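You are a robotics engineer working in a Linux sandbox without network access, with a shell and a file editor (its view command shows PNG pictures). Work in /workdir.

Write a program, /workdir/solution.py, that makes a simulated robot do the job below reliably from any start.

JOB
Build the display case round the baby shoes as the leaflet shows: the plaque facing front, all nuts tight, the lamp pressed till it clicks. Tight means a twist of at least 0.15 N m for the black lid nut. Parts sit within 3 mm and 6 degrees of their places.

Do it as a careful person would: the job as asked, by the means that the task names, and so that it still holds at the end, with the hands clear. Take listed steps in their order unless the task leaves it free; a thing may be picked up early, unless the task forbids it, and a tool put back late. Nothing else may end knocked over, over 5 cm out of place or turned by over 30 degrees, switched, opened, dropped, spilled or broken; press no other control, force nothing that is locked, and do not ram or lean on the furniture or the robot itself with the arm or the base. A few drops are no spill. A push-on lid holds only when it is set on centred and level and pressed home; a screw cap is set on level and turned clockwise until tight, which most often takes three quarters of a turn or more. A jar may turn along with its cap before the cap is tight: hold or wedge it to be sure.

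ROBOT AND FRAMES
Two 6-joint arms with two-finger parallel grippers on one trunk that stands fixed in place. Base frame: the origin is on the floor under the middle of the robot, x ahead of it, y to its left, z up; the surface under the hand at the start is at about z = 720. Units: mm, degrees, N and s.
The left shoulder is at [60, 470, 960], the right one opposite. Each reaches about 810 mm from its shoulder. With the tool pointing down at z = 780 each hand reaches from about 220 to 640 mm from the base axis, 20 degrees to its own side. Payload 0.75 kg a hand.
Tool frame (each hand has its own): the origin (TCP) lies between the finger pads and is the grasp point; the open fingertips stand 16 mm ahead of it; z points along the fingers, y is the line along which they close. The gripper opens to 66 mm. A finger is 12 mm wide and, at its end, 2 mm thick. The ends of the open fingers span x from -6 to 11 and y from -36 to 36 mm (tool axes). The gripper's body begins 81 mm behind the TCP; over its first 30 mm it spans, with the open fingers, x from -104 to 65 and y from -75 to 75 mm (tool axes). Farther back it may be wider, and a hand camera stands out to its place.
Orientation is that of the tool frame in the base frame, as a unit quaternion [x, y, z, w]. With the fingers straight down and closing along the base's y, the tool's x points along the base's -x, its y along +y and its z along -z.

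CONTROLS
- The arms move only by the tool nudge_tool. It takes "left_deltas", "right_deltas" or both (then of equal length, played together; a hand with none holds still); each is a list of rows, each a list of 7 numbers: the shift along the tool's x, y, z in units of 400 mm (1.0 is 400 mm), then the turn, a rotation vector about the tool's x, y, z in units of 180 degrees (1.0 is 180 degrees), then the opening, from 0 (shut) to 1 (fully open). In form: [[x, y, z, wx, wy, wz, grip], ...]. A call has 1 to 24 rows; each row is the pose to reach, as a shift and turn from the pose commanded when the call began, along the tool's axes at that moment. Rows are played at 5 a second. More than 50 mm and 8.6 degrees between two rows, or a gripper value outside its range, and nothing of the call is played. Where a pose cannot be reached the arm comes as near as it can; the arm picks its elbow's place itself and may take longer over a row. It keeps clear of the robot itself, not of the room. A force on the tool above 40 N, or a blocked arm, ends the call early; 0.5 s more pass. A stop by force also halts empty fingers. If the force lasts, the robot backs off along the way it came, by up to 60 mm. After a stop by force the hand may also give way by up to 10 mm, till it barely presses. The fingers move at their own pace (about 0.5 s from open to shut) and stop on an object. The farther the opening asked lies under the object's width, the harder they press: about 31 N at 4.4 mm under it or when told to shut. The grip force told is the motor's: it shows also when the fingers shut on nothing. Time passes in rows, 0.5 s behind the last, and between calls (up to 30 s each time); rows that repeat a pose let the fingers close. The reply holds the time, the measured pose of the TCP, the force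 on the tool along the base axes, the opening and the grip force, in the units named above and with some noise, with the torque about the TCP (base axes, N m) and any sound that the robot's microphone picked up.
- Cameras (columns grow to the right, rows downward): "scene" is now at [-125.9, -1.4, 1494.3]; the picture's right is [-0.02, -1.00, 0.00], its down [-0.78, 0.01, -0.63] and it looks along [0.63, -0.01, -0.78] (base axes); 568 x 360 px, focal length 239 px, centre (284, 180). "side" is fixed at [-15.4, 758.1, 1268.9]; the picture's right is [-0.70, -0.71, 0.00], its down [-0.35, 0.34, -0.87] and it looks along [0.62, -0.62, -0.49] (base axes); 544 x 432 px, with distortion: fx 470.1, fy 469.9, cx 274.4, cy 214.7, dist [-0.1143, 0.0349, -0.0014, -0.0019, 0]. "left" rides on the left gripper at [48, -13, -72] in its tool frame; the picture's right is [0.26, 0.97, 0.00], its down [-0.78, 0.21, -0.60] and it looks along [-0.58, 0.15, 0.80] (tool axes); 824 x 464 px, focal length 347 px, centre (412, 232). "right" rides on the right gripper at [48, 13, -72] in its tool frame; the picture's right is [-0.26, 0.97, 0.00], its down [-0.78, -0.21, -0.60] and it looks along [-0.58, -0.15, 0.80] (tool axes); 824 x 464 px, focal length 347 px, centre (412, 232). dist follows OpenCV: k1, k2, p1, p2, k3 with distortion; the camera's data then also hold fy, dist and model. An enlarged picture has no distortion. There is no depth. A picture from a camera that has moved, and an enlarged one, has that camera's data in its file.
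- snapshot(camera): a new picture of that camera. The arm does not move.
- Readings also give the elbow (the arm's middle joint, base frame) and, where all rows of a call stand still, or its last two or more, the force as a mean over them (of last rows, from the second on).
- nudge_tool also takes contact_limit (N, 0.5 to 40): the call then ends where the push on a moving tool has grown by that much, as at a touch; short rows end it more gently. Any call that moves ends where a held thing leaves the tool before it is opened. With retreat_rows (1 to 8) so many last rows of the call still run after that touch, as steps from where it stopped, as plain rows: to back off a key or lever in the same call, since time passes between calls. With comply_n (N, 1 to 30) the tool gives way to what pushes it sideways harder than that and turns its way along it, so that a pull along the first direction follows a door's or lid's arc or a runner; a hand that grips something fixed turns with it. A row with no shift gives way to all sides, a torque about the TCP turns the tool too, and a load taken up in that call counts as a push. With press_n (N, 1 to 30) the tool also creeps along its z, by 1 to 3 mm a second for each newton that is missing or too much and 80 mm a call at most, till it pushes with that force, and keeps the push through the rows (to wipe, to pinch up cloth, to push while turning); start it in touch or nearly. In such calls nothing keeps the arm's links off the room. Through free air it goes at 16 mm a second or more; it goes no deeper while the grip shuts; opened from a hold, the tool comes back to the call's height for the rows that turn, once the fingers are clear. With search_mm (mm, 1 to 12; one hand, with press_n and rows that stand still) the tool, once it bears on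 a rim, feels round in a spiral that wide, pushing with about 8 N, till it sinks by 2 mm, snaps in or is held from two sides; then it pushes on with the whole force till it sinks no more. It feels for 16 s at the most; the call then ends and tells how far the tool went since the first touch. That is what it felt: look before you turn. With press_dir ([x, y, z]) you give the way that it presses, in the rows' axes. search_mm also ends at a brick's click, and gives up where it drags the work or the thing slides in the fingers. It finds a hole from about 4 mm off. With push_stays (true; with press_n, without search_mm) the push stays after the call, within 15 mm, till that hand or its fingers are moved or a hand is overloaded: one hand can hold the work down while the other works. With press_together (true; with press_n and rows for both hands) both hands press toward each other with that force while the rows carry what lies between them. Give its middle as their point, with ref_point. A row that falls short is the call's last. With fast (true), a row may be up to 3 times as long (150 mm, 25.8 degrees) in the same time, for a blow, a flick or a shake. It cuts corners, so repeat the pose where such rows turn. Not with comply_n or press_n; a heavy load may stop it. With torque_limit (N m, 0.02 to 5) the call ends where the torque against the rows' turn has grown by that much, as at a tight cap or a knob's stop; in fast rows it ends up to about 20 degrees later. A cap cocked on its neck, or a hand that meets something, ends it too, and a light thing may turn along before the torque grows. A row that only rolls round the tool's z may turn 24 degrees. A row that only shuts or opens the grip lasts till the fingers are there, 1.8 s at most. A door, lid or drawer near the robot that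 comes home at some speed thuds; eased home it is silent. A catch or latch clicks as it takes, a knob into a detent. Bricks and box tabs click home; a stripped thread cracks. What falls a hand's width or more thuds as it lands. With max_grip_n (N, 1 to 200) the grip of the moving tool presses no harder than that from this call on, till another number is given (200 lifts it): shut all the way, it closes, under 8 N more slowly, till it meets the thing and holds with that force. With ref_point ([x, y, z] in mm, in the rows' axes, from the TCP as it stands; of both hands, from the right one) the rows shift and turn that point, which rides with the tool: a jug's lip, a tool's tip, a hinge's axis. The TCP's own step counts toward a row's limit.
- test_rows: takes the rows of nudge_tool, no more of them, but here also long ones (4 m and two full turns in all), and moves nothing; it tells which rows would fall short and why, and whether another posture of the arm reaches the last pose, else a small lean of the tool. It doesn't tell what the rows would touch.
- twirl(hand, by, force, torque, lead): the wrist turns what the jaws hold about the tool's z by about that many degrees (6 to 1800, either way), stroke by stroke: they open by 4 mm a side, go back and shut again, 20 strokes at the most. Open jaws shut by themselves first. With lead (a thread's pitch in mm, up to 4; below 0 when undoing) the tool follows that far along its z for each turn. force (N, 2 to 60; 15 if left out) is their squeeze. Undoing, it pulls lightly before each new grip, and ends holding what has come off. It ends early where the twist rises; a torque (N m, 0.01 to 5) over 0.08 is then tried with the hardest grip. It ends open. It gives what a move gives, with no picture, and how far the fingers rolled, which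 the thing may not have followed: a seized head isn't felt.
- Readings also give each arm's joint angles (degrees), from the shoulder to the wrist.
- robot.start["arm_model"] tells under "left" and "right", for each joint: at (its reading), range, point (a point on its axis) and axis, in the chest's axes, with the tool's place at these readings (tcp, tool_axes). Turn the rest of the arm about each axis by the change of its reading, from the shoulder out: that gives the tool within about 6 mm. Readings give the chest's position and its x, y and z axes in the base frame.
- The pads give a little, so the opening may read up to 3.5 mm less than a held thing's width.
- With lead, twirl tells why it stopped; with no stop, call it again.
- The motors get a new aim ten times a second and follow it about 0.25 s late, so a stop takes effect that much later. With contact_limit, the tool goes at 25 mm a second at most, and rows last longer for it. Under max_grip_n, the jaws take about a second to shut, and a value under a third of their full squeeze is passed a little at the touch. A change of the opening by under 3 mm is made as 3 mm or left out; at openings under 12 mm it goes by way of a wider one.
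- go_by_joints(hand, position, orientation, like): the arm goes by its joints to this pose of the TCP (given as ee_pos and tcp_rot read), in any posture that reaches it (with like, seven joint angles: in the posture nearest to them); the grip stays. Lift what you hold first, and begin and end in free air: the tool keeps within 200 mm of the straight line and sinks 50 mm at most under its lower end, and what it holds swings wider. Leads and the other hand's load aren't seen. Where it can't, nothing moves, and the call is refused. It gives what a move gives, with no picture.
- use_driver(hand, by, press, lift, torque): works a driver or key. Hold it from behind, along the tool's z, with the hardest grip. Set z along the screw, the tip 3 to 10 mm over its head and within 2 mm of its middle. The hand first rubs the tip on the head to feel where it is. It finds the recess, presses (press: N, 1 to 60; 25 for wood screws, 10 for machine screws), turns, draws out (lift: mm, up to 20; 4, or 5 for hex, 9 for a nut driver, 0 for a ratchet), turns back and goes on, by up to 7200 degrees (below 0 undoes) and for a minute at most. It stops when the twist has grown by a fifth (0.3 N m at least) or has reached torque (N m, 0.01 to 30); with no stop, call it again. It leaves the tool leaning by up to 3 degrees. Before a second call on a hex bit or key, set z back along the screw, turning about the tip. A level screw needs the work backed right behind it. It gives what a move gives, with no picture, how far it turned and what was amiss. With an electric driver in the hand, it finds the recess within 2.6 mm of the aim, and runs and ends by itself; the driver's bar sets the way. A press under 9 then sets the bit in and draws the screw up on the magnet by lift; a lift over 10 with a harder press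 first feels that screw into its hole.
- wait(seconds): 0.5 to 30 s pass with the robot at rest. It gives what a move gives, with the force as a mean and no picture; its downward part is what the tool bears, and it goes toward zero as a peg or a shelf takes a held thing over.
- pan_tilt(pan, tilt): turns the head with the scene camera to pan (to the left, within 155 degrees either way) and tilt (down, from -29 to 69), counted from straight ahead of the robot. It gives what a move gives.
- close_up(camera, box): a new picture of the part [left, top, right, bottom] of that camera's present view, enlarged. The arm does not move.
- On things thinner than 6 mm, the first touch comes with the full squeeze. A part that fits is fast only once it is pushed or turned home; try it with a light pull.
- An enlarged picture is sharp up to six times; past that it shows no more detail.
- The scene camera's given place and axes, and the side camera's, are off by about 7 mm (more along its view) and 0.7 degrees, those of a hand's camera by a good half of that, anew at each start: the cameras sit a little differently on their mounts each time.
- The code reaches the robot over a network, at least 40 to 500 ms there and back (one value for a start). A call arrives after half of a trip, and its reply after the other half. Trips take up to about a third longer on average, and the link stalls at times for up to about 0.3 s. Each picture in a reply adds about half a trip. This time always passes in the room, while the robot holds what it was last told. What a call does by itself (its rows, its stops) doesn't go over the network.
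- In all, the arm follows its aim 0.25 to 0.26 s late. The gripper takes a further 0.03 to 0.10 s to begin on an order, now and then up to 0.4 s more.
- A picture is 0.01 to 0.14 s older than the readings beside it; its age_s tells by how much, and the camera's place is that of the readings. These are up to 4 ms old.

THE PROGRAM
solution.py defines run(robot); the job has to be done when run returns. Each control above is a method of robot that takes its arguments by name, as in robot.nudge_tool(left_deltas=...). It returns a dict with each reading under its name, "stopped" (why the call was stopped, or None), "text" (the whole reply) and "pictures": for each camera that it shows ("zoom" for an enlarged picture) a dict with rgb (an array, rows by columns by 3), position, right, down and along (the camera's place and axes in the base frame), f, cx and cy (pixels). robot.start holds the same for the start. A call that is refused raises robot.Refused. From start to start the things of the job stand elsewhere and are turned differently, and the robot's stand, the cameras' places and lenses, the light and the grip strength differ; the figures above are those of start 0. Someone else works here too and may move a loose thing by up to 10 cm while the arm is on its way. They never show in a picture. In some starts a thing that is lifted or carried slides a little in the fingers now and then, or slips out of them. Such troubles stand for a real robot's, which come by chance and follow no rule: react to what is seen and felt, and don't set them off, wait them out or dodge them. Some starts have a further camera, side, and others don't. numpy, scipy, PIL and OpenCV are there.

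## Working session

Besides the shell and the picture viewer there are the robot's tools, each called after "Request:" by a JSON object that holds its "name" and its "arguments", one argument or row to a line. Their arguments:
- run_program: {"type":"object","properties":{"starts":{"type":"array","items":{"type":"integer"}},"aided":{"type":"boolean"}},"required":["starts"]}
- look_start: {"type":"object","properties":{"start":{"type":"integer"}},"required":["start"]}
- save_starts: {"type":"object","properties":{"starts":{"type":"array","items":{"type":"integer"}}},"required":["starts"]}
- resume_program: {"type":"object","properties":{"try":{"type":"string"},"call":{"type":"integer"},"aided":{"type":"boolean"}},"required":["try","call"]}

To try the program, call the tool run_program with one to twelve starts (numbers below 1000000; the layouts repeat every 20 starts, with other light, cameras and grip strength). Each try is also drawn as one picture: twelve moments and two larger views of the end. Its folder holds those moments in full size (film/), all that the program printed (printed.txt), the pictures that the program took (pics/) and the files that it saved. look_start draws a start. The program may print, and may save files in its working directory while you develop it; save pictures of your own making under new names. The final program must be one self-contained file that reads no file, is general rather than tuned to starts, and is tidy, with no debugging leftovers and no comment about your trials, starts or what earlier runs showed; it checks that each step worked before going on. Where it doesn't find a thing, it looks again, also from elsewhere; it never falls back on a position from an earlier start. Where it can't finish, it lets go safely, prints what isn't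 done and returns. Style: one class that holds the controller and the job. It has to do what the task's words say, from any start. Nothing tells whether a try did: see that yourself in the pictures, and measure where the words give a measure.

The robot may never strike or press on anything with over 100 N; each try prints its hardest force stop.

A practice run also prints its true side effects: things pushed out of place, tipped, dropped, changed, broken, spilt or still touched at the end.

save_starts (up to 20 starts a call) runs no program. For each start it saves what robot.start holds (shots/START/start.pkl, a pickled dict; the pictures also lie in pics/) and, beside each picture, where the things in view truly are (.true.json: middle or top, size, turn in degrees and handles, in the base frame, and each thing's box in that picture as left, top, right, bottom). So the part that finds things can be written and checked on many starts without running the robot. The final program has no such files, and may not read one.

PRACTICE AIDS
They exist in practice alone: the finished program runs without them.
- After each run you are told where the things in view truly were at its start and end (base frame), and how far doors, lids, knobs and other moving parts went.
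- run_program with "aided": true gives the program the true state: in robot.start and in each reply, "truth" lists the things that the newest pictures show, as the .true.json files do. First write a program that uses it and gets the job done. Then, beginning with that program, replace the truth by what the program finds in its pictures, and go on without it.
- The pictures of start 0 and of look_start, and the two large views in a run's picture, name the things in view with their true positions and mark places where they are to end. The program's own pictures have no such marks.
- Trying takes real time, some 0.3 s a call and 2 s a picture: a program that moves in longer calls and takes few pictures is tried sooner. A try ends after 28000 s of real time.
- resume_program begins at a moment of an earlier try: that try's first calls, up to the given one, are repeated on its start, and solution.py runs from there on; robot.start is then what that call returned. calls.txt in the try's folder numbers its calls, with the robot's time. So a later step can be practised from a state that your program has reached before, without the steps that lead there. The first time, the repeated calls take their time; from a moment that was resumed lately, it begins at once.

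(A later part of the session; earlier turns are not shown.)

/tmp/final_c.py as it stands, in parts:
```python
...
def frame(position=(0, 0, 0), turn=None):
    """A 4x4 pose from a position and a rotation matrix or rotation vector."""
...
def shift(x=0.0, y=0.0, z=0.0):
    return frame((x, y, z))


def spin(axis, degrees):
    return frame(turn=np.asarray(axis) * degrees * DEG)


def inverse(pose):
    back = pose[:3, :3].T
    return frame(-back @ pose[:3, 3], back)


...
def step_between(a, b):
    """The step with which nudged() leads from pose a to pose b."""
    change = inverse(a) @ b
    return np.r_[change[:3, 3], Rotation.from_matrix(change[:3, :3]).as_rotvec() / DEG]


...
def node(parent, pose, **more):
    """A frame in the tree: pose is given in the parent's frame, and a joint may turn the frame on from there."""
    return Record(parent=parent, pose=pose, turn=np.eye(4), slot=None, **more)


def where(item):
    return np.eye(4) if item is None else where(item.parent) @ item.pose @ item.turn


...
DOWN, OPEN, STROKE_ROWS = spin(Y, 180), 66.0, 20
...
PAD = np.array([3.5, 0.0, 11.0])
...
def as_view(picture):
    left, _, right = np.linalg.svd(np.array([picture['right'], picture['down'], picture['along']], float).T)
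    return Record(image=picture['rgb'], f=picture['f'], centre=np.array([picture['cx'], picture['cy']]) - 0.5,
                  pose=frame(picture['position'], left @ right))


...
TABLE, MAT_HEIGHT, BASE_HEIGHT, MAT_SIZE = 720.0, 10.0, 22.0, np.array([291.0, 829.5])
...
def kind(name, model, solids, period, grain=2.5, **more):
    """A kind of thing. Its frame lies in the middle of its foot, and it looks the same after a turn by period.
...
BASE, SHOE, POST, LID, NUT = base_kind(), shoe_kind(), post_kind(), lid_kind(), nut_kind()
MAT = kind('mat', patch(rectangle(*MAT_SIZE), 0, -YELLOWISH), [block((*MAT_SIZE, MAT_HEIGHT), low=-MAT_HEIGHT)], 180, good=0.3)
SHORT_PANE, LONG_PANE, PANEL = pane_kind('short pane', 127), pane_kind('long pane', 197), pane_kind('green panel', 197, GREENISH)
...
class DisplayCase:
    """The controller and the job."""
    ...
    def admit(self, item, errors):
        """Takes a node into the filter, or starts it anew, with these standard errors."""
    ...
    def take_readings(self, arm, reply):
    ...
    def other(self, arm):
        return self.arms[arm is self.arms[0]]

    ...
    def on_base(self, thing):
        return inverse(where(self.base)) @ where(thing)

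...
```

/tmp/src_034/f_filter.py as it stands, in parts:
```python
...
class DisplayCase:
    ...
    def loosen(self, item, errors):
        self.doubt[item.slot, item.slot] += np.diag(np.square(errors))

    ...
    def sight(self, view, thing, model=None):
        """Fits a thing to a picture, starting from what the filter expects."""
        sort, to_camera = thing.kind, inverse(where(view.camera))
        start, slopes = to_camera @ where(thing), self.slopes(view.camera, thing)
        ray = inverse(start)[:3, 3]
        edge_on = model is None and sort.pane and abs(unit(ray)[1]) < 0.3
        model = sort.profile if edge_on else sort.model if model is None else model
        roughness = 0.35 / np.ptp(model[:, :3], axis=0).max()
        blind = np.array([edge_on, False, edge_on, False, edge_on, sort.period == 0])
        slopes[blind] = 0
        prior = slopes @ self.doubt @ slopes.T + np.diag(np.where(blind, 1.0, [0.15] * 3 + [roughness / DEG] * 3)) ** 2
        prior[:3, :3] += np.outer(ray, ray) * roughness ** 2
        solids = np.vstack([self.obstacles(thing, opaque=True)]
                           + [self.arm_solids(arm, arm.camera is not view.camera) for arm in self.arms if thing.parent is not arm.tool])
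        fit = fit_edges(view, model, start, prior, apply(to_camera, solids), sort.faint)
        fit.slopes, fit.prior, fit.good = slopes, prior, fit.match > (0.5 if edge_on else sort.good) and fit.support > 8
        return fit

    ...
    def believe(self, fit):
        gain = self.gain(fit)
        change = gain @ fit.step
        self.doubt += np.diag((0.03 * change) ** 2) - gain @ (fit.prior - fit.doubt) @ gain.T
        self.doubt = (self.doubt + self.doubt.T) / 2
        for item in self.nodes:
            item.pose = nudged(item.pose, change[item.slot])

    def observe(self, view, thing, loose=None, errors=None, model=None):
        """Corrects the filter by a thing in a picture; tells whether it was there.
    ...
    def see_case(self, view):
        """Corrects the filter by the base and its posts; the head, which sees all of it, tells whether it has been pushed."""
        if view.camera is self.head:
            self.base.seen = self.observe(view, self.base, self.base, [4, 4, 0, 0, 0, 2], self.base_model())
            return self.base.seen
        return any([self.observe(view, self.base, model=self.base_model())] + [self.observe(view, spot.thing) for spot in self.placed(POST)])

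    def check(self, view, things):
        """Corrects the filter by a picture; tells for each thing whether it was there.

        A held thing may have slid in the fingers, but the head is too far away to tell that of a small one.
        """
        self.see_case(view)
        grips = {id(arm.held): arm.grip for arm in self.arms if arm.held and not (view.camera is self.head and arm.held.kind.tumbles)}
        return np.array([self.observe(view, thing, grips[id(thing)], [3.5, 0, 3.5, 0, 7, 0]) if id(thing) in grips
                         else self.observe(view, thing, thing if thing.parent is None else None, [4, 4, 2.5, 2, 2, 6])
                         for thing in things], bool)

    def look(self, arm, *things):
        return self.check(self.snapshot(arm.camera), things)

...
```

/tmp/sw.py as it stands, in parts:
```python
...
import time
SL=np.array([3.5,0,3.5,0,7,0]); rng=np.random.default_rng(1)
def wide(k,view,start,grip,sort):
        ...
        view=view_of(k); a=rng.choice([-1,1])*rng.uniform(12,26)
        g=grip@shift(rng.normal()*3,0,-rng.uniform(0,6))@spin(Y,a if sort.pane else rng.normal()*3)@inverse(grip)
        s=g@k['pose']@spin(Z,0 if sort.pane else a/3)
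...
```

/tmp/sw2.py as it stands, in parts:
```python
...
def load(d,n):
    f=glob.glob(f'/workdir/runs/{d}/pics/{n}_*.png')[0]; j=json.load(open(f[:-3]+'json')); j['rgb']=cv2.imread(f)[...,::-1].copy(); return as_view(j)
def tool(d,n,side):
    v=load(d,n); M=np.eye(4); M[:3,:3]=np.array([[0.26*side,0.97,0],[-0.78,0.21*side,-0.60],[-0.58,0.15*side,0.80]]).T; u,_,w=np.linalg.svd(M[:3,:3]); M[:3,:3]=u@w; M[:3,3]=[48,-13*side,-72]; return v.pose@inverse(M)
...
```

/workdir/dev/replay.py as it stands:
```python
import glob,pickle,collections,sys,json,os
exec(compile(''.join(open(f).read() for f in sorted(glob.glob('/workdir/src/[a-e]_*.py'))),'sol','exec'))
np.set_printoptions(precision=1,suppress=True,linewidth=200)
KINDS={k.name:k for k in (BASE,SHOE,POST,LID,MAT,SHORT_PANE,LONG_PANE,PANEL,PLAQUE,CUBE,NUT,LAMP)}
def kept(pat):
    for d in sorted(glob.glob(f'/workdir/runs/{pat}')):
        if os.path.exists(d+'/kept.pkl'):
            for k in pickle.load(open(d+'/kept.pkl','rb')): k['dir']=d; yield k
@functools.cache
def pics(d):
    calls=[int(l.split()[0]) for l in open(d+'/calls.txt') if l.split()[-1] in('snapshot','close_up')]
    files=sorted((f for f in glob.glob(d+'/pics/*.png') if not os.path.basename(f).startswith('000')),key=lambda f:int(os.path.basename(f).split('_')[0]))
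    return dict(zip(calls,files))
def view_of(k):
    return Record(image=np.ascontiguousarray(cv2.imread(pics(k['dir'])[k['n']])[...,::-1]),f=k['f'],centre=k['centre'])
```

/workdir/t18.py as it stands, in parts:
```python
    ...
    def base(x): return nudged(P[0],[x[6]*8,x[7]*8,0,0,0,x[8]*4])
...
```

View /tmp/a.jpg

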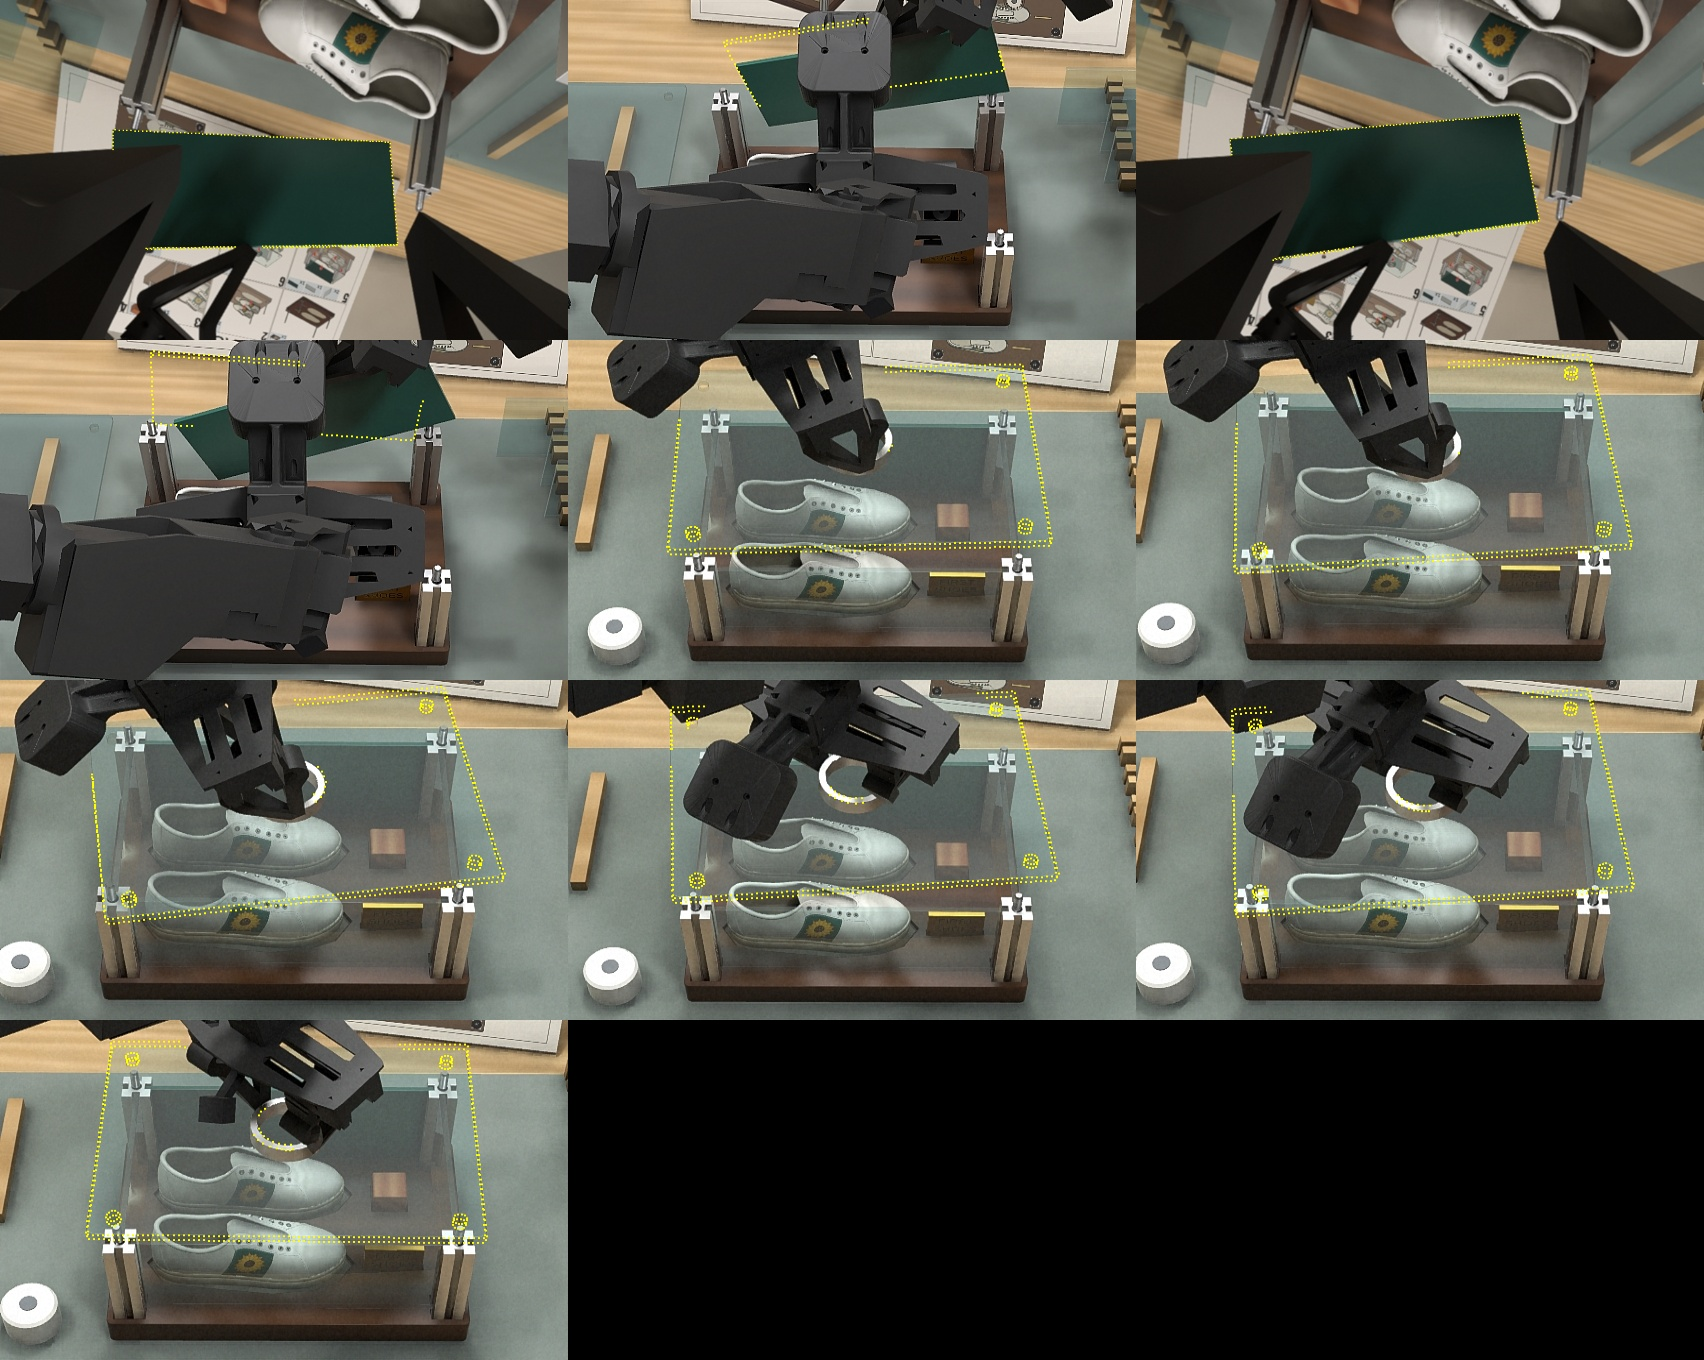

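```bash
cd /workdir && python3 - <<'EOF'
p='src/f_filter.py'; s=open(p).read()
s=s.replace("""        fit.slopes, fit.prior, fit.good = slopes, prior, fit.match > (0.5 if edge_on else sort.good) and fit.support > 8
""","""        fit.slopes, fit.prior, fit.edge_on = slopes, prior, edge_on
        fit.good = fit.match > (0.5 if edge_on else sort.good) and fit.support > 8
""")
old=s[s.index("    def check(self, view, things):"):s.index("    def look(self, arm, *things):")]
new='''    def follow_turn(self, view, arm):
        """Looks for a pane that has swung far in the fingers, or the lid that has rolled between them, and believes a plainly better fit."""
        thing, usual = arm.held, self.sight(view, arm.held)
        if usual.edge_on or usual.match > 0.6:
            return
        item, axis, angles = (arm.grip, Y, range(-26, 27, 13)) if thing.kind.pane else (thing, Z, (-10, 0, 10))
        pose, before, fits = item.pose, self.doubt.copy(), []
        self.loosen(arm.grip, SLIDE)
        self.loosen(thing, [0, 0, 0, 0, 0, 4 * (item is thing)])
        for angle in angles:
            item.pose = pose @ spin(axis, angle)
            fits.append((self.sight(view, thing), item.pose))
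        fit, item.pose = max(fits, key=lambda entry: entry[0].support)
        if fit.good and fit.match > usual.match + 0.15 and fit.support > usual.support + 12:
            self.believe(fit)
            print(f'The {thing.kind.name} has turned in the fingers.')
        else:
            item.pose, self.doubt = pose, before

    def check(self, view, things):
        """Corrects the filter by a picture; tells for each thing whether it was there.

        A held thing may have slid in the fingers, but the head is too far away to tell that of a small one.
        """
        self.see_case(view)
        holders = {id(arm.held): arm for arm in self.arms if arm.held and not (view.camera is self.head and arm.held.kind.tumbles)}
        seen = [self.observe(view, thing, holders[id(thing)].grip, SLIDE) if id(thing) in holders
                else self.observe(view, thing, thing if thing.parent is None else None, [4, 4, 2.5, 2, 2, 6]) for thing in things]
        for thing in things:
            if id(thing) in holders and (thing.kind.pane or thing.kind is LID):
                self.follow_turn(view, holders[id(thing)])
        return np.array(seen, bool)

'''
s=s.replace(old,new); open(p,'w').write(s)
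EOF
sed -n 1,30p src/c_arm.py; cat dev/fake.py | head -60
```

```text
# ---------------------------------------------------------------- arm and gripper

UPPER_ARM, FOREARM, WRIST_TO_TCP, REACH = np.array([60.0, 0.0, 300.0]), 300.0, 199.7, 594.0
LINKS = [shift(), shift(), frame(UPPER_ARM), shift(z=200), shift(z=FOREARM - 200), shift(z=70), shift(z=WRIST_TO_TCP - 70)]
JOINT_AXES = [Z, Y, Y, Z, Y, Z]
JOINT_RANGES = np.array([[-170, 170], [-100, 67], [25, 155], [-165, 165], [12, 121], [-168, 168]])
# How far each joint's seat, and last the tool's, may lie from its drawing (mm and degrees).
SEAT_ERRORS = np.array([[12, 12, 6, 0.4, 0.4, 2.5], [1, 1, 1, 0.2, 1.2, 0.2], [0.6, 0.6, 1, 0.2, 1.2, 0.2],
                        [0.7, 0.7, 0.7, 0.2, 0.3, 3.0], [0.7, 0.7, 0.7, 0.2, 2.5, 0.2], [0.7, 0.7, 0.5, 0.2, 0.2, 3.5],
                        [0.6, 0.6, 0.6, 0.3, 0.3, 0.3]])
# What is left of the tool's error beyond these, and changes from one posture to the next.
POSTURE_ERROR = np.array([0.7, 0.7, 0.7, 0.2, 0.2, 0.2])
# How far friction lets each joint trail its aim (degrees).
FRICTION_BAND = np.array([0.24, 0.65, 0.42, 0.13, 0.08, 0.24])
# How firmly each joint's motor holds its aim (N m a degree).
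STIFFNESS = np.array([1.2, 4.1, 3.9, 1.0, 2.4, 0.25])
DOWN, OPEN, STROKE_ROWS = spin(Y, 180), 66.0, 20
GENTLE_GRIP, FULL_GRIP = 12, 200
PAD = np.array([3.5, 0.0, 11.0])
HAND_BODY = np.vstack([wedge((-33, 33, -76, 76, -112), (-33, 33, -76, 76, -80)),
                       wedge((-106, 0, -26, 26, -172), (-106, 0, -26, 26, -100)),
                       wedge((-35, 35, -32, 32, -235), (-35, 35, -32, 32, -112))])


def forward(shoulder, joints):
    """The tool's pose, as the arm reads it, at these joint angles (degrees)."""
    pose = frame(shoulder)
    for link, axis, angle in zip(LINKS, JOINT_AXES, joints):
"""Smoke test without the simulator: ideal arm, no pictures."""
import sys,pickle,os
os.makedirs('/tmp/fake',exist_ok=True); os.chdir('/tmp/fake')
exec(compile(open('/workdir/solution.py').read(),'/workdir/solution.py','exec'))
W=open('/workdir/dev/test_plan.py').read(); start=pickle.load(open('/workdir/shots/0/start.pkl','rb'))
FRICTION_BAND[:]=0
class Fake:
    Refused=ValueError
    def __init__(s):
        s.start=start; s.cmd={h:frame(start[h+'_ee_pos'],Rotation.from_quat(start[h+'_tcp_rot']).as_matrix()) for h in('left','right')}; s.gap=dict(left=66,right=66); s.t=0; s.prev={}
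    def rep(s):
        r=dict(time_s=s.t,stopped=None,text='')
        for h,T in s.cmd.items():
            sh=np.array([60,470 if h=='left' else -470,960.]); q=backward(sh,T); T=forward(sh,q+sag(q))
            r.update({h+'_ee_pos':T[:3,3],h+'_tcp_rot':Rotation.from_matrix(T[:3,:3]).as_quat(),h+'_finger_gap':s.gap[h],h+'_grip_force':0,h+'_force':[0,0,0],h+'_torque':[0,0,0]})
        return r
    def nudge_tool(s,**k):
        old=dict(s.cmd)
        for h in s.cmd:
            rows=k.get(h+'_deltas')
            if rows:
                assert len(rows)<=24; last=s.cmd[h]
                for r in rows:
                    T=nudged(s.cmd[h],np.array(r[:6])*[400,400,400,180,180,180]); d=step_between(last,T); last=T
                    assert np.linalg.norm(d[:3])<=50 and np.linalg.norm(d[3:])<=8.6 and 0<=r[6]<=1,d
                s.cmd[h]=last; s.gap[h]=r[6]*66 or s.job.want; s.t+=.2*len(rows)+.8
        r=s.rep()
        if 'torque_limit' in k:
            s.n=getattr(s,'n',0)+1
            if k['torque_limit']>.5: r['left_torque']=r['right_torque']=[0,0,.3]
            elif s.n%4==3: r['stopped']='the torque grew'
        if min(s.gap.values())==0 or len(k.get('left_deltas',k.get('right_deltas')))==3: r['text']='heard: snap'
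        return r
    def go_by_joints(s,hand,position,orientation): s.cmd[hand]=frame(position,Rotation.from_quat(orientation).as_matrix()); s.t+=2; return s.rep()
    def twirl(s,**k): return s.rep()
    def wait(s,**k): return s.rep()
    def snapshot(s,camera): return dict(stopped=None,text='',pictures={camera:start['pictures'][camera]})
    def close_up(s,camera,box): return dict(stopped=None,text='',pictures={'zoom':start['pictures'][camera]})
dx,dy=map(int,sys.argv[1:3])
def survey(j):
    for a in j.arms: j.park(a)
    DC=DisplayCase; g=dict(globals(),DisplayCase=lambda r:j); exec(W[W.index('def world'):W.index('if __name__')],g); g['world'](dx,dy); j.lost=[]; j.area=np.array([[200,-500],[700,600.]])
    j.head=j.admit(node(None,as_view(start['pictures']['scene']).pose,name='scene',lens=as_view(start['pictures']['scene'])),np.ones(6))
    for t in j.things: j.admit(t,np.ones(6))
Dev.survey=survey
_f=fit_edges
def fit_edges(view,model,start,doubt,solids,faint,tries=0):
    Dev.used=model; return Record(step=np.zeros(6),doubt=doubt*.5,pose=start,match=.9,support=50,shown=50,surprise=0)
_c=Dev.squeeze
def co(s,arm,sort,g,*a): s.want=span(sort,g); fake.job=s; return _c(s,arm,sort,g,*a)
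Dev.squeeze=co
fake=Fake(); run(fake); os.system('grep -v " see " log.txt | cut -c1-200 | tail -%s'%(sys.argv[3] if len(sys.argv)>3 else 30))
```

```bash
cd /workdir && python3 - <<'EOF'
p='src/c_arm.py'; s=open(p).read()
s=s.replace("""PAD = np.array([3.5, 0.0, 11.0])
""","""PAD = np.array([3.5, 0.0, 11.0])
# How far a thing may slide and turn between the pads at one time (mm and degrees).
SLIDE = np.array([3.5, 0, 3.5, 0, 7, 0])
"""); open(p,'w').write(s)
EOF
python3 build.py && cp solution.py /tmp/final_d.py && python3 /tmp/lint.py; awk '{ if (length>m) m=length } END {print m}' /tmp/final_c.py /tmp/final_d.py; awk '{ if (length>m) m=length } END {print m}' /tmp/final_c.py
cat > /tmp/rp.py <<'EOF'
import sys,glob,json,pickle
exec(open(sys.argv[1]).read())
np.set_printoptions(precision=1,suppress=True,linewidth=200)
def pic(d,n):
    f=glob.glob(f'/workdir/runs/{d}/pics/{n:03d}_*.png')[0]; j=json.load(open(f[:-3]+'json')); j['rgb']=cv2.imread(f)[...,::-1].copy(); return as_view(j),os.path.basename(f)
import os
def replay(d,base,sort,hand,grasp_of,first,ns):
    job=DisplayCase(Record(start=pickle.load(open('/workdir/shots/0/start.pkl','rb'))))
    mounts={a.name:a.camera.pose.copy() for a in job.arms}
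    def put(arm,v,gap):
        T=v.pose@inverse(mounts[arm.name]); job.take_readings(arm,{arm.name+'_ee_pos':T[:3,3],arm.name+'_tcp_rot':Rotation.from_matrix(T[:3,:3]).as_quat(),arm.name+'_finger_gap':gap})
    job.base.pose=base; job.admit(job.base,[1,1,.1,.03,.03,.5]); job.mat=job.admit(node(None,base@shift(33.5,0,-BASE_HEIGHT),kind=MAT),np.ones(6)); job.things=[job.base,job.mat]
    for st in job.steps:
        for sp in st:
            if sp.kind in(POST,) or sp.kind is SHOE or (sort is LID and sp.kind.pane): sp.thing=job.admit(node(job.base,sp.seats[0],kind=sp.kind),[.4,.4,.3,.3,.3,1.5]); job.things.append(sp.thing)
    arm=job.arms[hand]; other=job.other(arm); put(other,Record(pose=shift(300,520*other.side,1020)@DOWN@mounts[other.name]),66)
    put(arm,pic(d,first+1)[0],sort.width); arm.tool.pose=shift()
    for a in job.arms:
        for s_ in a.seats: job.admit(s_,np.sqrt(np.diag(job.doubt[s_.slot,s_.slot]))*(.25 if a is arm else .6))
    thing=node(arm.grip,inverse(where(arm.grip))@base@grasp_of,kind=sort); job.admit(thing,np.zeros(6)); job.admit(arm.grip,[3,3,3,2,2,2]); arm.held=thing; job.things.append(thing)
    job.head=job.admit(node(None,pic(d,first)[0].pose,name='scene'),[7,7,10,.7,.7,.7])
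    for n in ns:
        v,name=pic(d,n)
        if v.pose[2,3]>1400: v.camera=job.head; put(arm,pic(d,n+1)[0],sort.width)
        elif arm.name in name: v.camera=arm.camera
        else:
            v.camera=other.camera; put(other,v,66)
            if 'zoom' in name: put(arm,pic(d,n+2)[0],sort.width)
        ok=job.check(v,[thing]); f=job.sight(v,thing)
        print(name,ok,'%.2f'%f.match,'on base',step_between(shift(*grasp_of[:2,3])@frame(turn=grasp_of[:3,:3]),job.on_base(thing)),'grip',step_between(frame(PAD),arm.grip.pose))
replay('036_start390',shift(398,50,752),PANEL,1,shift(70,0,106)@spin(Z,90),404,[404,405,407,409,410,411,413,414,415,419,420,421])
replay('036_start388',shift(448,0,752),LID,0,shift(0,0,117.5),721,[721,722,724,725,767,768,813,814])
EOF
echo old; python3 /tmp/rp.py /tmp/final_c.py; echo new; python3 /tmp/rp.py /tmp/final_d.py
```

```text
2037 lines
__init__ never called
longest line 142
142
142
old
404_zoom.png [ True] 0.80 on base [-8.3  5.6 95.2  2.1  3.6  0.5] grip [-1.9 -0.8  1.7  1.6 -2.4  0.3]
405_right.png [ True] 0.60 on base [-8.   1.6 90.3  1.1  3.4  0.5] grip [-2.8 -0.2  5.  -0.7 -3.8 -3.7]
407_left.png [ True] 0.89 on base [-8.   1.2 90.2  1.2  3.3  0.6] grip [-3.  -0.3  5.1 -0.7 -3.8 -3.7]
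409_zoom.png [ True] 0.81 on base [-22.   -1.6  71.4   0.8  13.9  -0.1] grip [ -4.5  -0.2   3.4  -1.  -14.3  -3.5]
410_zoom.png [ True] 0.95 on base [-22.2  -1.   70.7   0.7  14.1  -0.2] grip [ -1.6  -0.6   6.   -1.1 -14.3  -3.6]
411_right.png [ True] 0.69 on base [-22.1  -1.1  70.5   1.   14.   -0.1] grip [ -0.9  -0.7   5.6  -0.8 -14.3  -4.2]
413_zoom.png [ True] 0.79 on base [-31.3   1.2  63.4   0.9  21.    1. ] grip [ -0.9  -0.8   3.7  -0.9 -21.1  -4.2]
414_zoom.png [ True] 0.93 on base [-32.6   1.2  61.7   0.9  22.    1. ] grip [ -1.9  -0.7   5.3  -1.  -22.1  -4.2]
415_right.png [ True] 0.71 on base [-32.5   1.5  61.9   1.1  22.    1.1] grip [ -2.2  -0.5   4.9  -0.8 -22.2  -4.9]
419_zoom.png [ True] 0.79 on base [-38.4   0.1  58.3   1.1  21.9   0.4] grip [ -4.   -0.4   2.6  -0.8 -25.   -5. ]
420_zoom.png [ True] 0.83 on base [-35.7   0.1  57.2   1.3  20.    0.2] grip [ -3.8  -0.5   3.5  -0.6 -23.1  -4.9]
421_right.png [False] 0.36 on base [-35.6  -1.5  55.5   1.1  20.    0.2] grip [ -5.   -0.5   5.1  -0.7 -23.4  -5.1]
721_zoom.png [ True] 0.72 on base [ -1.2   1.4 118.5  -0.1   0.5   1.9] grip [-0.4  0.4 -0.6  0.1 -0.1 -1.5]
722_left.png [ True] 0.65 on base [ -1.1   1.6 118.4  -0.1   0.4   1.8] grip [ 1.   1.7 -0.7  1.6  0.1 -0.2]
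724_zoom.png [ True] 0.42 on base [ -0.9   1.1 100.2  -0.2   0.2   1.2] grip [ 1.1  1.6 -0.9  1.6 -0.  -0.3]
725_left.png [ True] 0.48 on base [-0.7  1.1 99.8 -0.3  0.2  1.1] grip [ 0.6  1.8 -0.5  1.5 -0.  -0.3]
767_zoom.png [ True] 0.40 on base [ 1.4 -1.6 92.8 -2.4 -0.3  0.7] grip [ 0.5  1.6 -0.5  1.5 -0.1 -0.4]
768_left.png [ True] 0.48 on base [ 1.5 -1.5 92.7 -2.4 -0.3  0.7] grip [ 0.3  1.6 -0.6  1.5 -0.  -0.4]
813_zoom.png [ True] 0.41 on base [ 1.2 -2.8 92.1 -5.2 -0.7 -0.3] grip [ 0.3  1.7 -0.8  1.3  0.  -0.4]
814_left.png [ True] 0.44 on base [ 1.4 -2.9 92.1 -5.3 -0.7 -0.2] grip [ 0.1  1.3 -1.   1.4  0.  -0.4]
new
404_zoom.png [ True] 0.80 on base [-8.3  5.6 95.2  2.1  3.6  0.5] grip [-1.9 -0.8  1.7  1.6 -2.4  0.3]
405_right.png [ True] 0.60 on base [-8.   1.6 90.3  1.1  3.4  0.5] grip [-2.8 -0.2  5.  -0.7 -3.8 -3.7]
407_left.png [ True] 0.89 on base [-8.   1.2 90.2  1.2  3.3  0.6] grip [-3.  -0.3  5.1 -0.7 -3.8 -3.7]
409_zoom.png [ True] 0.81 on base [-22.   -1.6  71.4   0.8  13.9  -0.1] grip [ -4.5  -0.2   3.4  -1.  -14.3  -3.5]
410_zoom.png [ True] 0.95 on base [-22.2  -1.   70.7   0.7  14.1  -0.2] grip [ -1.6  -0.6   6.   -1.1 -14.3  -3.6]
411_right.png [ True] 0.69 on base [-22.1  -1.1  70.5   1.   14.   -0.1] grip [ -0.9  -0.7   5.6  -0.8 -14.3  -4.2]
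413_zoom.png [ True] 0.79 on base [-31.3   1.2  63.4   0.9  21.    1. ] grip [ -0.9  -0.8   3.7  -0.9 -21.1  -4.2]
414_zoom.png [ True] 0.93 on base [-32.6   1.2  61.7   0.9  22.    1. ] grip [ -1.9  -0.7   5.3  -1.  -22.1  -4.2]
415_right.png [ True] 0.71 on base [-32.5   1.5  61.9   1.1  22.    1.1] grip [ -2.2  -0.5   4.9  -0.8 -22.2  -4.9]
419_zoom.png [ True] 0.79 on base [-38.4   0.1  58.3   1.1  21.9   0.4] grip [ -4.   -0.4   2.6  -0.8 -25.   -5. ]
420_zoom.png [ True] 0.83 on base [-35.7   0.1  57.2   1.3  20.    0.2] grip [ -3.8  -0.5   3.5  -0.6 -23.1  -4.9]
421_right.png [False] 0.36 on base [-35.6  -1.5  55.5   1.1  20.    0.2] grip [ -5.   -0.5   5.1  -0.7 -23.4  -5.1]
721_zoom.png [ True] 0.72 on base [ -1.2   1.4 118.5  -0.1   0.5   1.9] grip [-0.4  0.4 -0.6  0.1 -0.1 -1.5]
722_left.png [ True] 0.65 on base [ -1.1   1.6 118.4  -0.1   0.4   1.8] grip [ 1.   1.7 -0.7  1.6  0.1 -0.2]
The lid has turned in the fingers.
724_zoom.png [ True] 0.73 on base [-0.8  1.  98.1 -0.6  0.2  4.5] grip [ 0.7  1.5  1.1  1.6  0.4 -0.3]
725_left.png [ True] 0.66 on base [-0.9  1.1 98.4 -0.4  0.3  4.6] grip [ 0.5  1.5  0.8  1.5  0.1 -0.3]
The lid has turned in the fingers.
767_zoom.png [ True] 0.75 on base [ 1.2 -0.7 91.4 -0.1  0.4  6.3] grip [ 1.   1.4 -0.   1.5 -2.3 -0.3]
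768_left.png [ True] 0.66 on base [ 1.2 -0.5 91.5  0.1  0.5  6.5] grip [-0.   1.7  1.1  1.5 -2.6 -0.3]
The lid has turned in the fingers.
813_zoom.png [ True] 0.76 on base [ 1.2 -1.  91.3 -0.1  0.6  8.4] grip [ 0.3  1.8  0.4  1.6 -5.5 -0.4]
814_left.png [ True] 0.70 on base [ 1.1 -0.6 91.5  0.1  0.6  8.6] grip [-1.   2.   2.2  1.6 -5.8 -0.6]
```

```bash
cd /workdir && python3 - <<'EOF'
s=open('/tmp/rp.py').read()
s=s.replace("    for n in ns:\n","    for n in ns:\n        if n==0:\n            put(arm,pic(d,first+1)[0],sort.width); want=base@grasp_of; now=where(thing); want=now@shift(8,0,11)@spin(Y,-3.3); arm.grip.pose=inverse(where(arm.tool))@want@inverse(thing.pose); thing.pose=inverse(frame(PAD))@arm.grip.pose@thing.pose; arm.grip.pose=frame(PAD); job.admit(arm.grip,[1,.4,1,1,2,1]); put(other,Record(pose=shift(300,520*other.side,1020)@DOWN@mounts[other.name]),66); print('reset',step_between(shift(*grasp_of[:2,3])@frame(turn=grasp_of[:3,:3]),job.on_base(thing))); continue\n")
s=s[:s.index("replay('036_start390'")]+"replay('036_start390',shift(398,50,752),PANEL,1,shift(70,0,106)@spin(Z,90),404,[404,405,407,0,404,405,407,409,410,411,413,414])\nreplay('036_start390',shift(398,50,752),PANEL,1,shift(70,0,106)@spin(Z,90),404,[404,405,407,0,413,414,415,419])\n"
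open('/tmp/rp2.py','w').write(s)
EOF
sed 's/self.loosen(arm.grip, SLIDE)/self.loosen(arm.grip, SLIDE * [2, 0, 2, 0, 1, 0])/' /tmp/final_d.py > /tmp/final_d2.py
for f in c d d2; do echo == $f; python3 /tmp/rp2.py /tmp/final_$f.py | awk '/reset/{f=1} /^404/&&!r{} {print}' | cut -c1-90 | grep -v "^40[57]_\|^41[15]_"; done
sed -i 's/^SL=np.array(\[3.5,0,3.5,0,7,0\])/SL=np.array([7,0,7,0,7,0])/; s/-rng.uniform(0,6)/-rng.uniform(0,13)/' /tmp/sw.py
(OMP_NUM_THREADS=1 python3 /tmp/sw.py '031_start35*' > /tmp/sw1.txt 2>&1 & OMP_NUM_THREADS=1 python3 /tmp/sw.py '031_start36*' > /tmp/sw2.txt 2>&1; wait); cat /tmp/sw1.txt /tmp/sw2.txt > /tmp/sw.txt; python3 - <<'EOF'
rows=[l.split() for l in open('/tmp/sw.txt')]
for tag in 'NS':
    R=[(r[1],r[2],r[3],r[4],float(r[5]),float(r[6]),float(r[9]),float(r[10]),float(r[12])) for r in rows if r[0]==tag]
    if tag=='N':
        for r in sorted(R,key=lambda r:-(r[6]-r[4]))[:8]: print(r)
    for m,s in((.15,12),(.2,12),(.25,12)):
        A=[r for r in R if r[6]>r[4]+m and r[7]>r[5]+s and r[6]>.3]; print(tag,m,s,len(A),'of',len(R),'bad',[round(r[8]) for r in A if r[8]>4])
EOF
```

```text
== c
404_zoom.png [ True] 0.80 on base [-8.3  5.6 95.2  2.1  3.6  0.5] grip [-1.9 -0.8  1.7  1.
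reset [  0.6   1.  100.8   1.2  -0.    0.5]
404_zoom.png [ True] 0.94 on base [-8.2  1.7 90.6 -0.7  3.5  0.8] grip [-7.5 -0.1  4.4 -1.
409_zoom.png [ True] 0.78 on base [-22.9  -0.8  72.2  -0.1  13.8   0.6] grip [-10.2  -0.  
410_zoom.png [ True] 0.94 on base [-22.2  -0.5  71.5   0.   13.5   0.4] grip [ -7.7  -0.1 
413_zoom.png [ True] 0.78 on base [-31.9   1.7  64.1   0.3  20.9   1.6] grip [ -7.8  -0.1 
414_zoom.png [ True] 0.93 on base [-32.3   2.   63.8   0.3  21.1   1.6] grip [ -7.   -0.1 
404_zoom.png [ True] 0.80 on base [-8.3  5.6 95.2  2.1  3.6  0.5] grip [-1.9 -0.8  1.7  1.
reset [  0.6   1.  100.8   1.2  -0.    0.5]
413_zoom.png [False] 0.26 on base [-0.6  1.  71.7  1.3  0.4  1.4] grip [0. 0. 0. 0. 0. 0.]
414_zoom.png [False] 0.38 on base [-0.6  1.  71.8  1.3  0.4  1.4] grip [0. 0. 0. 0. 0. 0.]
419_zoom.png [False] 0.23 on base [-0.7 -3.4 68.2  2.2 -2.9 -1.5] grip [ 0.   0.  -0.  -0.
== d
404_zoom.png [ True] 0.80 on base [-8.3  5.6 95.2  2.1  3.6  0.5] grip [-1.9 -0.8  1.7  1.
reset [  0.6   1.  100.8   1.2  -0.    0.5]
404_zoom.png [ True] 0.94 on base [-8.2  1.7 90.6 -0.7  3.5  0.8] grip [-7.5 -0.1  4.4 -1.
409_zoom.png [ True] 0.78 on base [-22.9  -0.8  72.2  -0.1  13.8   0.6] grip [-10.2  -0.  
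410_zoom.png [ True] 0.94 on base [-22.2  -0.5  71.5   0.   13.5   0.4] grip [ -7.7  -0.1 
413_zoom.png [ True] 0.78 on base [-31.9   1.7  64.1   0.3  20.9   1.6] grip [ -7.8  -0.1 
414_zoom.png [ True] 0.93 on base [-32.3   2.   63.8   0.3  21.1   1.6] grip [ -7.   -0.1 
404_zoom.png [ True] 0.80 on base [-8.3  5.6 95.2  2.1  3.6  0.5] grip [-1.9 -0.8  1.7  1.
reset [  0.6   1.  100.8   1.2  -0.    0.5]
The green panel has turned in the fingers.
413_zoom.png [False] 0.79 on base [-31.    1.2  63.1   1.7  21.    1. ] grip [ -8.7   0.  
414_zoom.png [ True] 0.93 on base [-32.7   1.5  61.1   1.5  22.1   1.1] grip [-10.3  -0.  
419_zoom.png [ True] 0.83 on base [-38.3   0.5  58.4   1.9  22.1   0.2] grip [-11.8  -0.1 
== d2
404_zoom.png [ True] 0.80 on base [-8.3  5.6 95.2  2.1  3.6  0.5] grip [-1.9 -0.8  1.7  1.
reset [  0.6   1.  100.8   1.2  -0.    0.5]
404_zoom.png [ True] 0.94 on base [-8.2  1.7 90.6 -0.7  3.5  0.8] grip [-7.5 -0.1  4.4 -1.
409_zoom.png [ True] 0.78 on base [-22.9  -0.8  72.2  -0.1  13.8   0.6] grip [-10.2  -0.  
410_zoom.png [ True] 0.94 on base [-22.2  -0.5  71.5   0.   13.5   0.4] grip [ -7.7  -0.1 
413_zoom.png [ True] 0.78 on base [-31.9   1.7  64.1   0.3  20.9   1.6] grip [ -7.8  -0.1 
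414_zoom.png [ True] 0.93 on base [-32.3   2.   63.8   0.3  21.1   1.6] grip [ -7.   -0.1 
404_zoom.png [ True] 0.80 on base [-8.3  5.6 95.2  2.1  3.6  0.5] grip [-1.9 -0.8  1.7  1.
reset [  0.6   1.  100.8   1.2  -0.    0.5]
The green panel has turned in the fingers.
413_zoom.png [False] 0.81 on base [-30.8   1.6  63.2   1.9  21.3   0.4] grip [-10.   -0.  
414_zoom.png [ True] 0.92 on base [-32.8   1.9  61.6   1.6  22.6   0.8] grip [-11.6  -0.1 
419_zoom.png [ True] 0.81 on base [-38.2   0.5  58.4   2.   22.1   0.1] grip [-13.2  -0.1 
('357', '470', 'short', 'right', 0.38, 11.0, 0.53, 21.0, 5.3)
('360', '511', 'short', 'right', 0.49, 33.0, 0.61, 30.0, 7.6)
('360', '587', 'short', 'left', 0.51, 34.0, 0.63, 40.0, 5.9)
('352', '473', 'short', 'right', 0.38, 11.0, 0.49, 18.0, 7.6)
('359', '548', 'long', 'scene', 0.5, 16.0, 0.61, 19.0, 4.6)
('362', '468', 'short', 'right', 0.51, 12.0, 0.61, 17.0, 6.2)
('361', '632', 'long', 'scene', 0.31, 16.0, 0.4, 20.0, 2.7)
('361', '593', 'long', 'scene', 0.38, 18.0, 0.47, 23.0, 2.9)
N 0.15 12 0 of 467 bad []
N 0.2 12 0 of 467 bad []
N 0.25 12 0 of 467 bad []
S 0.15 12 93 of 98 bad [9, 5, 7, 6, 4, 5, 7, 12, 4, 7, 35]
S 0.2 12 92 of 98 bad [9, 5, 7, 6, 4, 5, 7, 12, 4, 7, 35]
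S 0.25 12 92 of 98 bad [9, 5, 7, 6, 4, 5, 7, 12, 4, 7, 35]
```

```bash
cd /workdir && sed -i 's/shift(8,0,11)/shift(8,0,18)/' /tmp/rp2.py && for f in c d d2; do echo == $f; python3 /tmp/rp2.py /tmp/final_$f.py | cut -c1-75 | grep -v "^405_\|^41[15]_" | awk 'NR>2'; done
```

```text
== c
reset [  1.    0.9 107.8   1.2  -0.    0.5]
404_zoom.png [ True] 0.80 on base [-8.3  4.6 93.6  2.1  3.7  0.4] grip [-9.
407_left.png [ True] 0.89 on base [-7.7  0.9 90.8  1.3  3.4  0.5] grip [-10
409_zoom.png [ True] 0.81 on base [-22.2  -1.4  71.4   1.4  13.8   0.2] gri
410_zoom.png [ True] 0.93 on base [-22.3  -0.9  70.6   1.3  13.9   0.1] gri
413_zoom.png [ True] 0.80 on base [-31.4   1.5  63.6   1.6  21.    1.3] gri
414_zoom.png [ True] 0.92 on base [-32.6   1.6  61.7   1.6  21.9   1.4] gri
404_zoom.png [ True] 0.80 on base [-8.3  5.6 95.2  2.1  3.6  0.5] grip [-1.
407_left.png [ True] 0.89 on base [-8.   1.2 90.2  1.2  3.3  0.6] grip [-3.
reset [  1.    0.9 107.8   1.2  -0.    0.5]
413_zoom.png [False] 0.21 on base [-0.2  0.9 78.7  1.3  0.4  1.4] grip [0. 
414_zoom.png [False] 0.34 on base [-0.2  0.8 78.7  1.3  0.4  1.4] grip [0. 
419_zoom.png [False] 0.21 on base [-0.5 -4.4 75.3 -0.6 -3.  -0.3] grip [-0.
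== d
reset [  1.    0.9 107.8   1.2  -0.    0.5]
404_zoom.png [ True] 0.80 on base [-8.3  4.6 93.6  2.1  3.7  0.4] grip [-9.
407_left.png [ True] 0.89 on base [-7.7  0.9 90.8  1.3  3.4  0.5] grip [-10
409_zoom.png [ True] 0.81 on base [-22.2  -1.4  71.4   1.4  13.8   0.2] gri
410_zoom.png [ True] 0.93 on base [-22.3  -0.9  70.6   1.3  13.9   0.1] gri
413_zoom.png [ True] 0.80 on base [-31.4   1.5  63.6   1.6  21.    1.3] gri
414_zoom.png [ True] 0.92 on base [-32.6   1.6  61.7   1.6  21.9   1.4] gri
404_zoom.png [ True] 0.80 on base [-8.3  5.6 95.2  2.1  3.6  0.5] grip [-1.
407_left.png [ True] 0.89 on base [-8.   1.2 90.2  1.2  3.3  0.6] grip [-3.
reset [  1.    0.9 107.8   1.2  -0.    0.5]
The green panel has turned in the fingers.
413_zoom.png [False] 0.83 on base [-30.6   2.1  63.6   2.2  21.5  -0.1] gri
414_zoom.png [ True] 0.81 on base [-31.8   3.1  64.2   1.7  21.6   0.5] gri
419_zoom.png [ True] 0.83 on base [-38.1   0.7  58.5   2.1  22.2  -0.1] gri
== d2
reset [  1.    0.9 107.8   1.2  -0.    0.5]
404_zoom.png [ True] 0.80 on base [-8.3  4.6 93.6  2.1  3.7  0.4] grip [-9.
407_left.png [ True] 0.89 on base [-7.7  0.9 90.8  1.3  3.4  0.5] grip [-10
409_zoom.png [ True] 0.81 on base [-22.2  -1.4  71.4   1.4  13.8   0.2] gri
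410_zoom.png [ True] 0.93 on base [-22.3  -0.9  70.6   1.3  13.9   0.1] gri
413_zoom.png [ True] 0.80 on base [-31.4   1.5  63.6   1.6  21.    1.3] gri
414_zoom.png [ True] 0.92 on base [-32.6   1.6  61.7   1.6  21.9   1.4] gri
404_zoom.png [ True] 0.80 on base [-8.3  5.6 95.2  2.1  3.6  0.5] grip [-1.
407_left.png [ True] 0.89 on base [-8.   1.2 90.2  1.2  3.3  0.6] grip [-3.
reset [  1.    0.9 107.8   1.2  -0.    0.5]
The green panel has turned in the fingers.
413_zoom.png [False] 0.81 on base [-30.9   1.5  63.2   1.9  21.2   0.6] gri
414_zoom.png [ True] 0.92 on base [-32.8   1.8  61.5   1.5  22.4   0.9] gri
419_zoom.png [ True] 0.82 on base [-38.2   0.5  58.4   2.   22.1   0.1] gri
```

```bash
cd /workdir && sed -i 's/self.loosen(arm.grip, SLIDE)$/self.loosen(arm.grip, SLIDE * [2, 0, 2, 0, 1, 0])/' src/f_filter.py && python3 build.py dev/log.py dev/r1.py && sed 's/match=.9,support=50/match=.55,support=50/' dev/fake.py > /tmp/fake2.py && (timeout 200 python3 /tmp/fake2.py -100 -100 3 2>&1 | tail -5 | cut -c1-160); python3 build.py && cmp solution.py /tmp/final_d2.py && echo "= d2" && python3 /tmp/lint.py; rm -rf /tmp/src_037; cp -r src /tmp/src_037; diff /tmp/final_c.py solution.py
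```

```text
2164 lines
[24 t46] END cpu 0.73
Setback: the left hand does not see its fingers and the base.
Setback: the left hand does not see its fingers and the base.
Giving up: the left hand does not see its fingers and the base.
Not done: shoe, shoe, cube, plaque, post, post, post, post, green panel, short pane, short pane, long pane, lid, nut, nut, nut, nut, lamp.
2037 lines
= d2
__init__ never called
longest line 142
371a372,373
> # How far a thing may slide and turn between the pads at one time (mm and degrees).
> SLIDE = np.array([3.5, 0, 3.5, 0, 7, 0])
808c810,811
<         fit.slopes, fit.prior, fit.good = slopes, prior, fit.match > (0.5 if edge_on else sort.good) and fit.support > 8
---
>         fit.slopes, fit.prior, fit.edge_on = slopes, prior, edge_on
>         fit.good = fit.match > (0.5 if edge_on else sort.good) and fit.support > 8
906a910,928
>     def follow_turn(self, view, arm):
>         """Looks for a pane that has swung far in the fingers, or the lid that has rolled between them, and believes a plainly better fit."""
>         thing, usual = arm.held, self.sight(view, arm.held)
>         if usual.edge_on or usual.match > 0.6:
>             return
>         item, axis, angles = (arm.grip, Y, range(-26, 27, 13)) if thing.kind.pane else (thing, Z, (-10, 0, 10))
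>         pose, before, fits = item.pose, self.doubt.copy(), []
>         self.loosen(arm.grip, SLIDE * [2, 0, 2, 0, 1, 0])
>         self.loosen(thing, [0, 0, 0, 0, 0, 4 * (item is thing)])
>         for angle in angles:
>             item.pose = pose @ spin(axis, angle)
>             fits.append((self.sight(view, thing), item.pose))
>         fit, item.pose = max(fits, key=lambda entry: entry[0].support)
>         if fit.good and fit.match > usual.match + 0.15 and fit.support > usual.support + 12:
>             self.believe(fit)
>             print(f'The {thing.kind.name} has turned in the fingers.')
>         else:
>             item.pose, self.doubt = pose, before
> 
913,916c935,941
<         grips = {id(arm.held): arm.grip for arm in self.arms if arm.held and not (view.camera is self.head and arm.held.kind.tumbles)}
<         return np.array([self.observe(view, thing, grips[id(thing)], [3.5, 0, 3.5, 0, 7, 0]) if id(thing) in grips
<                          else self.observe(view, thing, thing if thing.parent is None else None, [4, 4, 2.5, 2, 2, 6])
<                          for thing in things], bool)
---
>         holders = {id(arm.held): arm for arm in self.arms if arm.held and not (view.camera is self.head and arm.held.kind.tumbles)}
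>         seen = [self.observe(view, thing, holders[id(thing)].grip, SLIDE) if id(thing) in holders
>                 else self.observe(view, thing, thing if thing.parent is None else None, [4, 4, 2.5, 2, 2, 6]) for thing in things]
>         for thing in things:
>             if id(thing) in holders and (thing.kind.pane or thing.kind is LID):
>                 self.follow_turn(view, holders[id(thing)])
>         return np.array(seen, bool)
```

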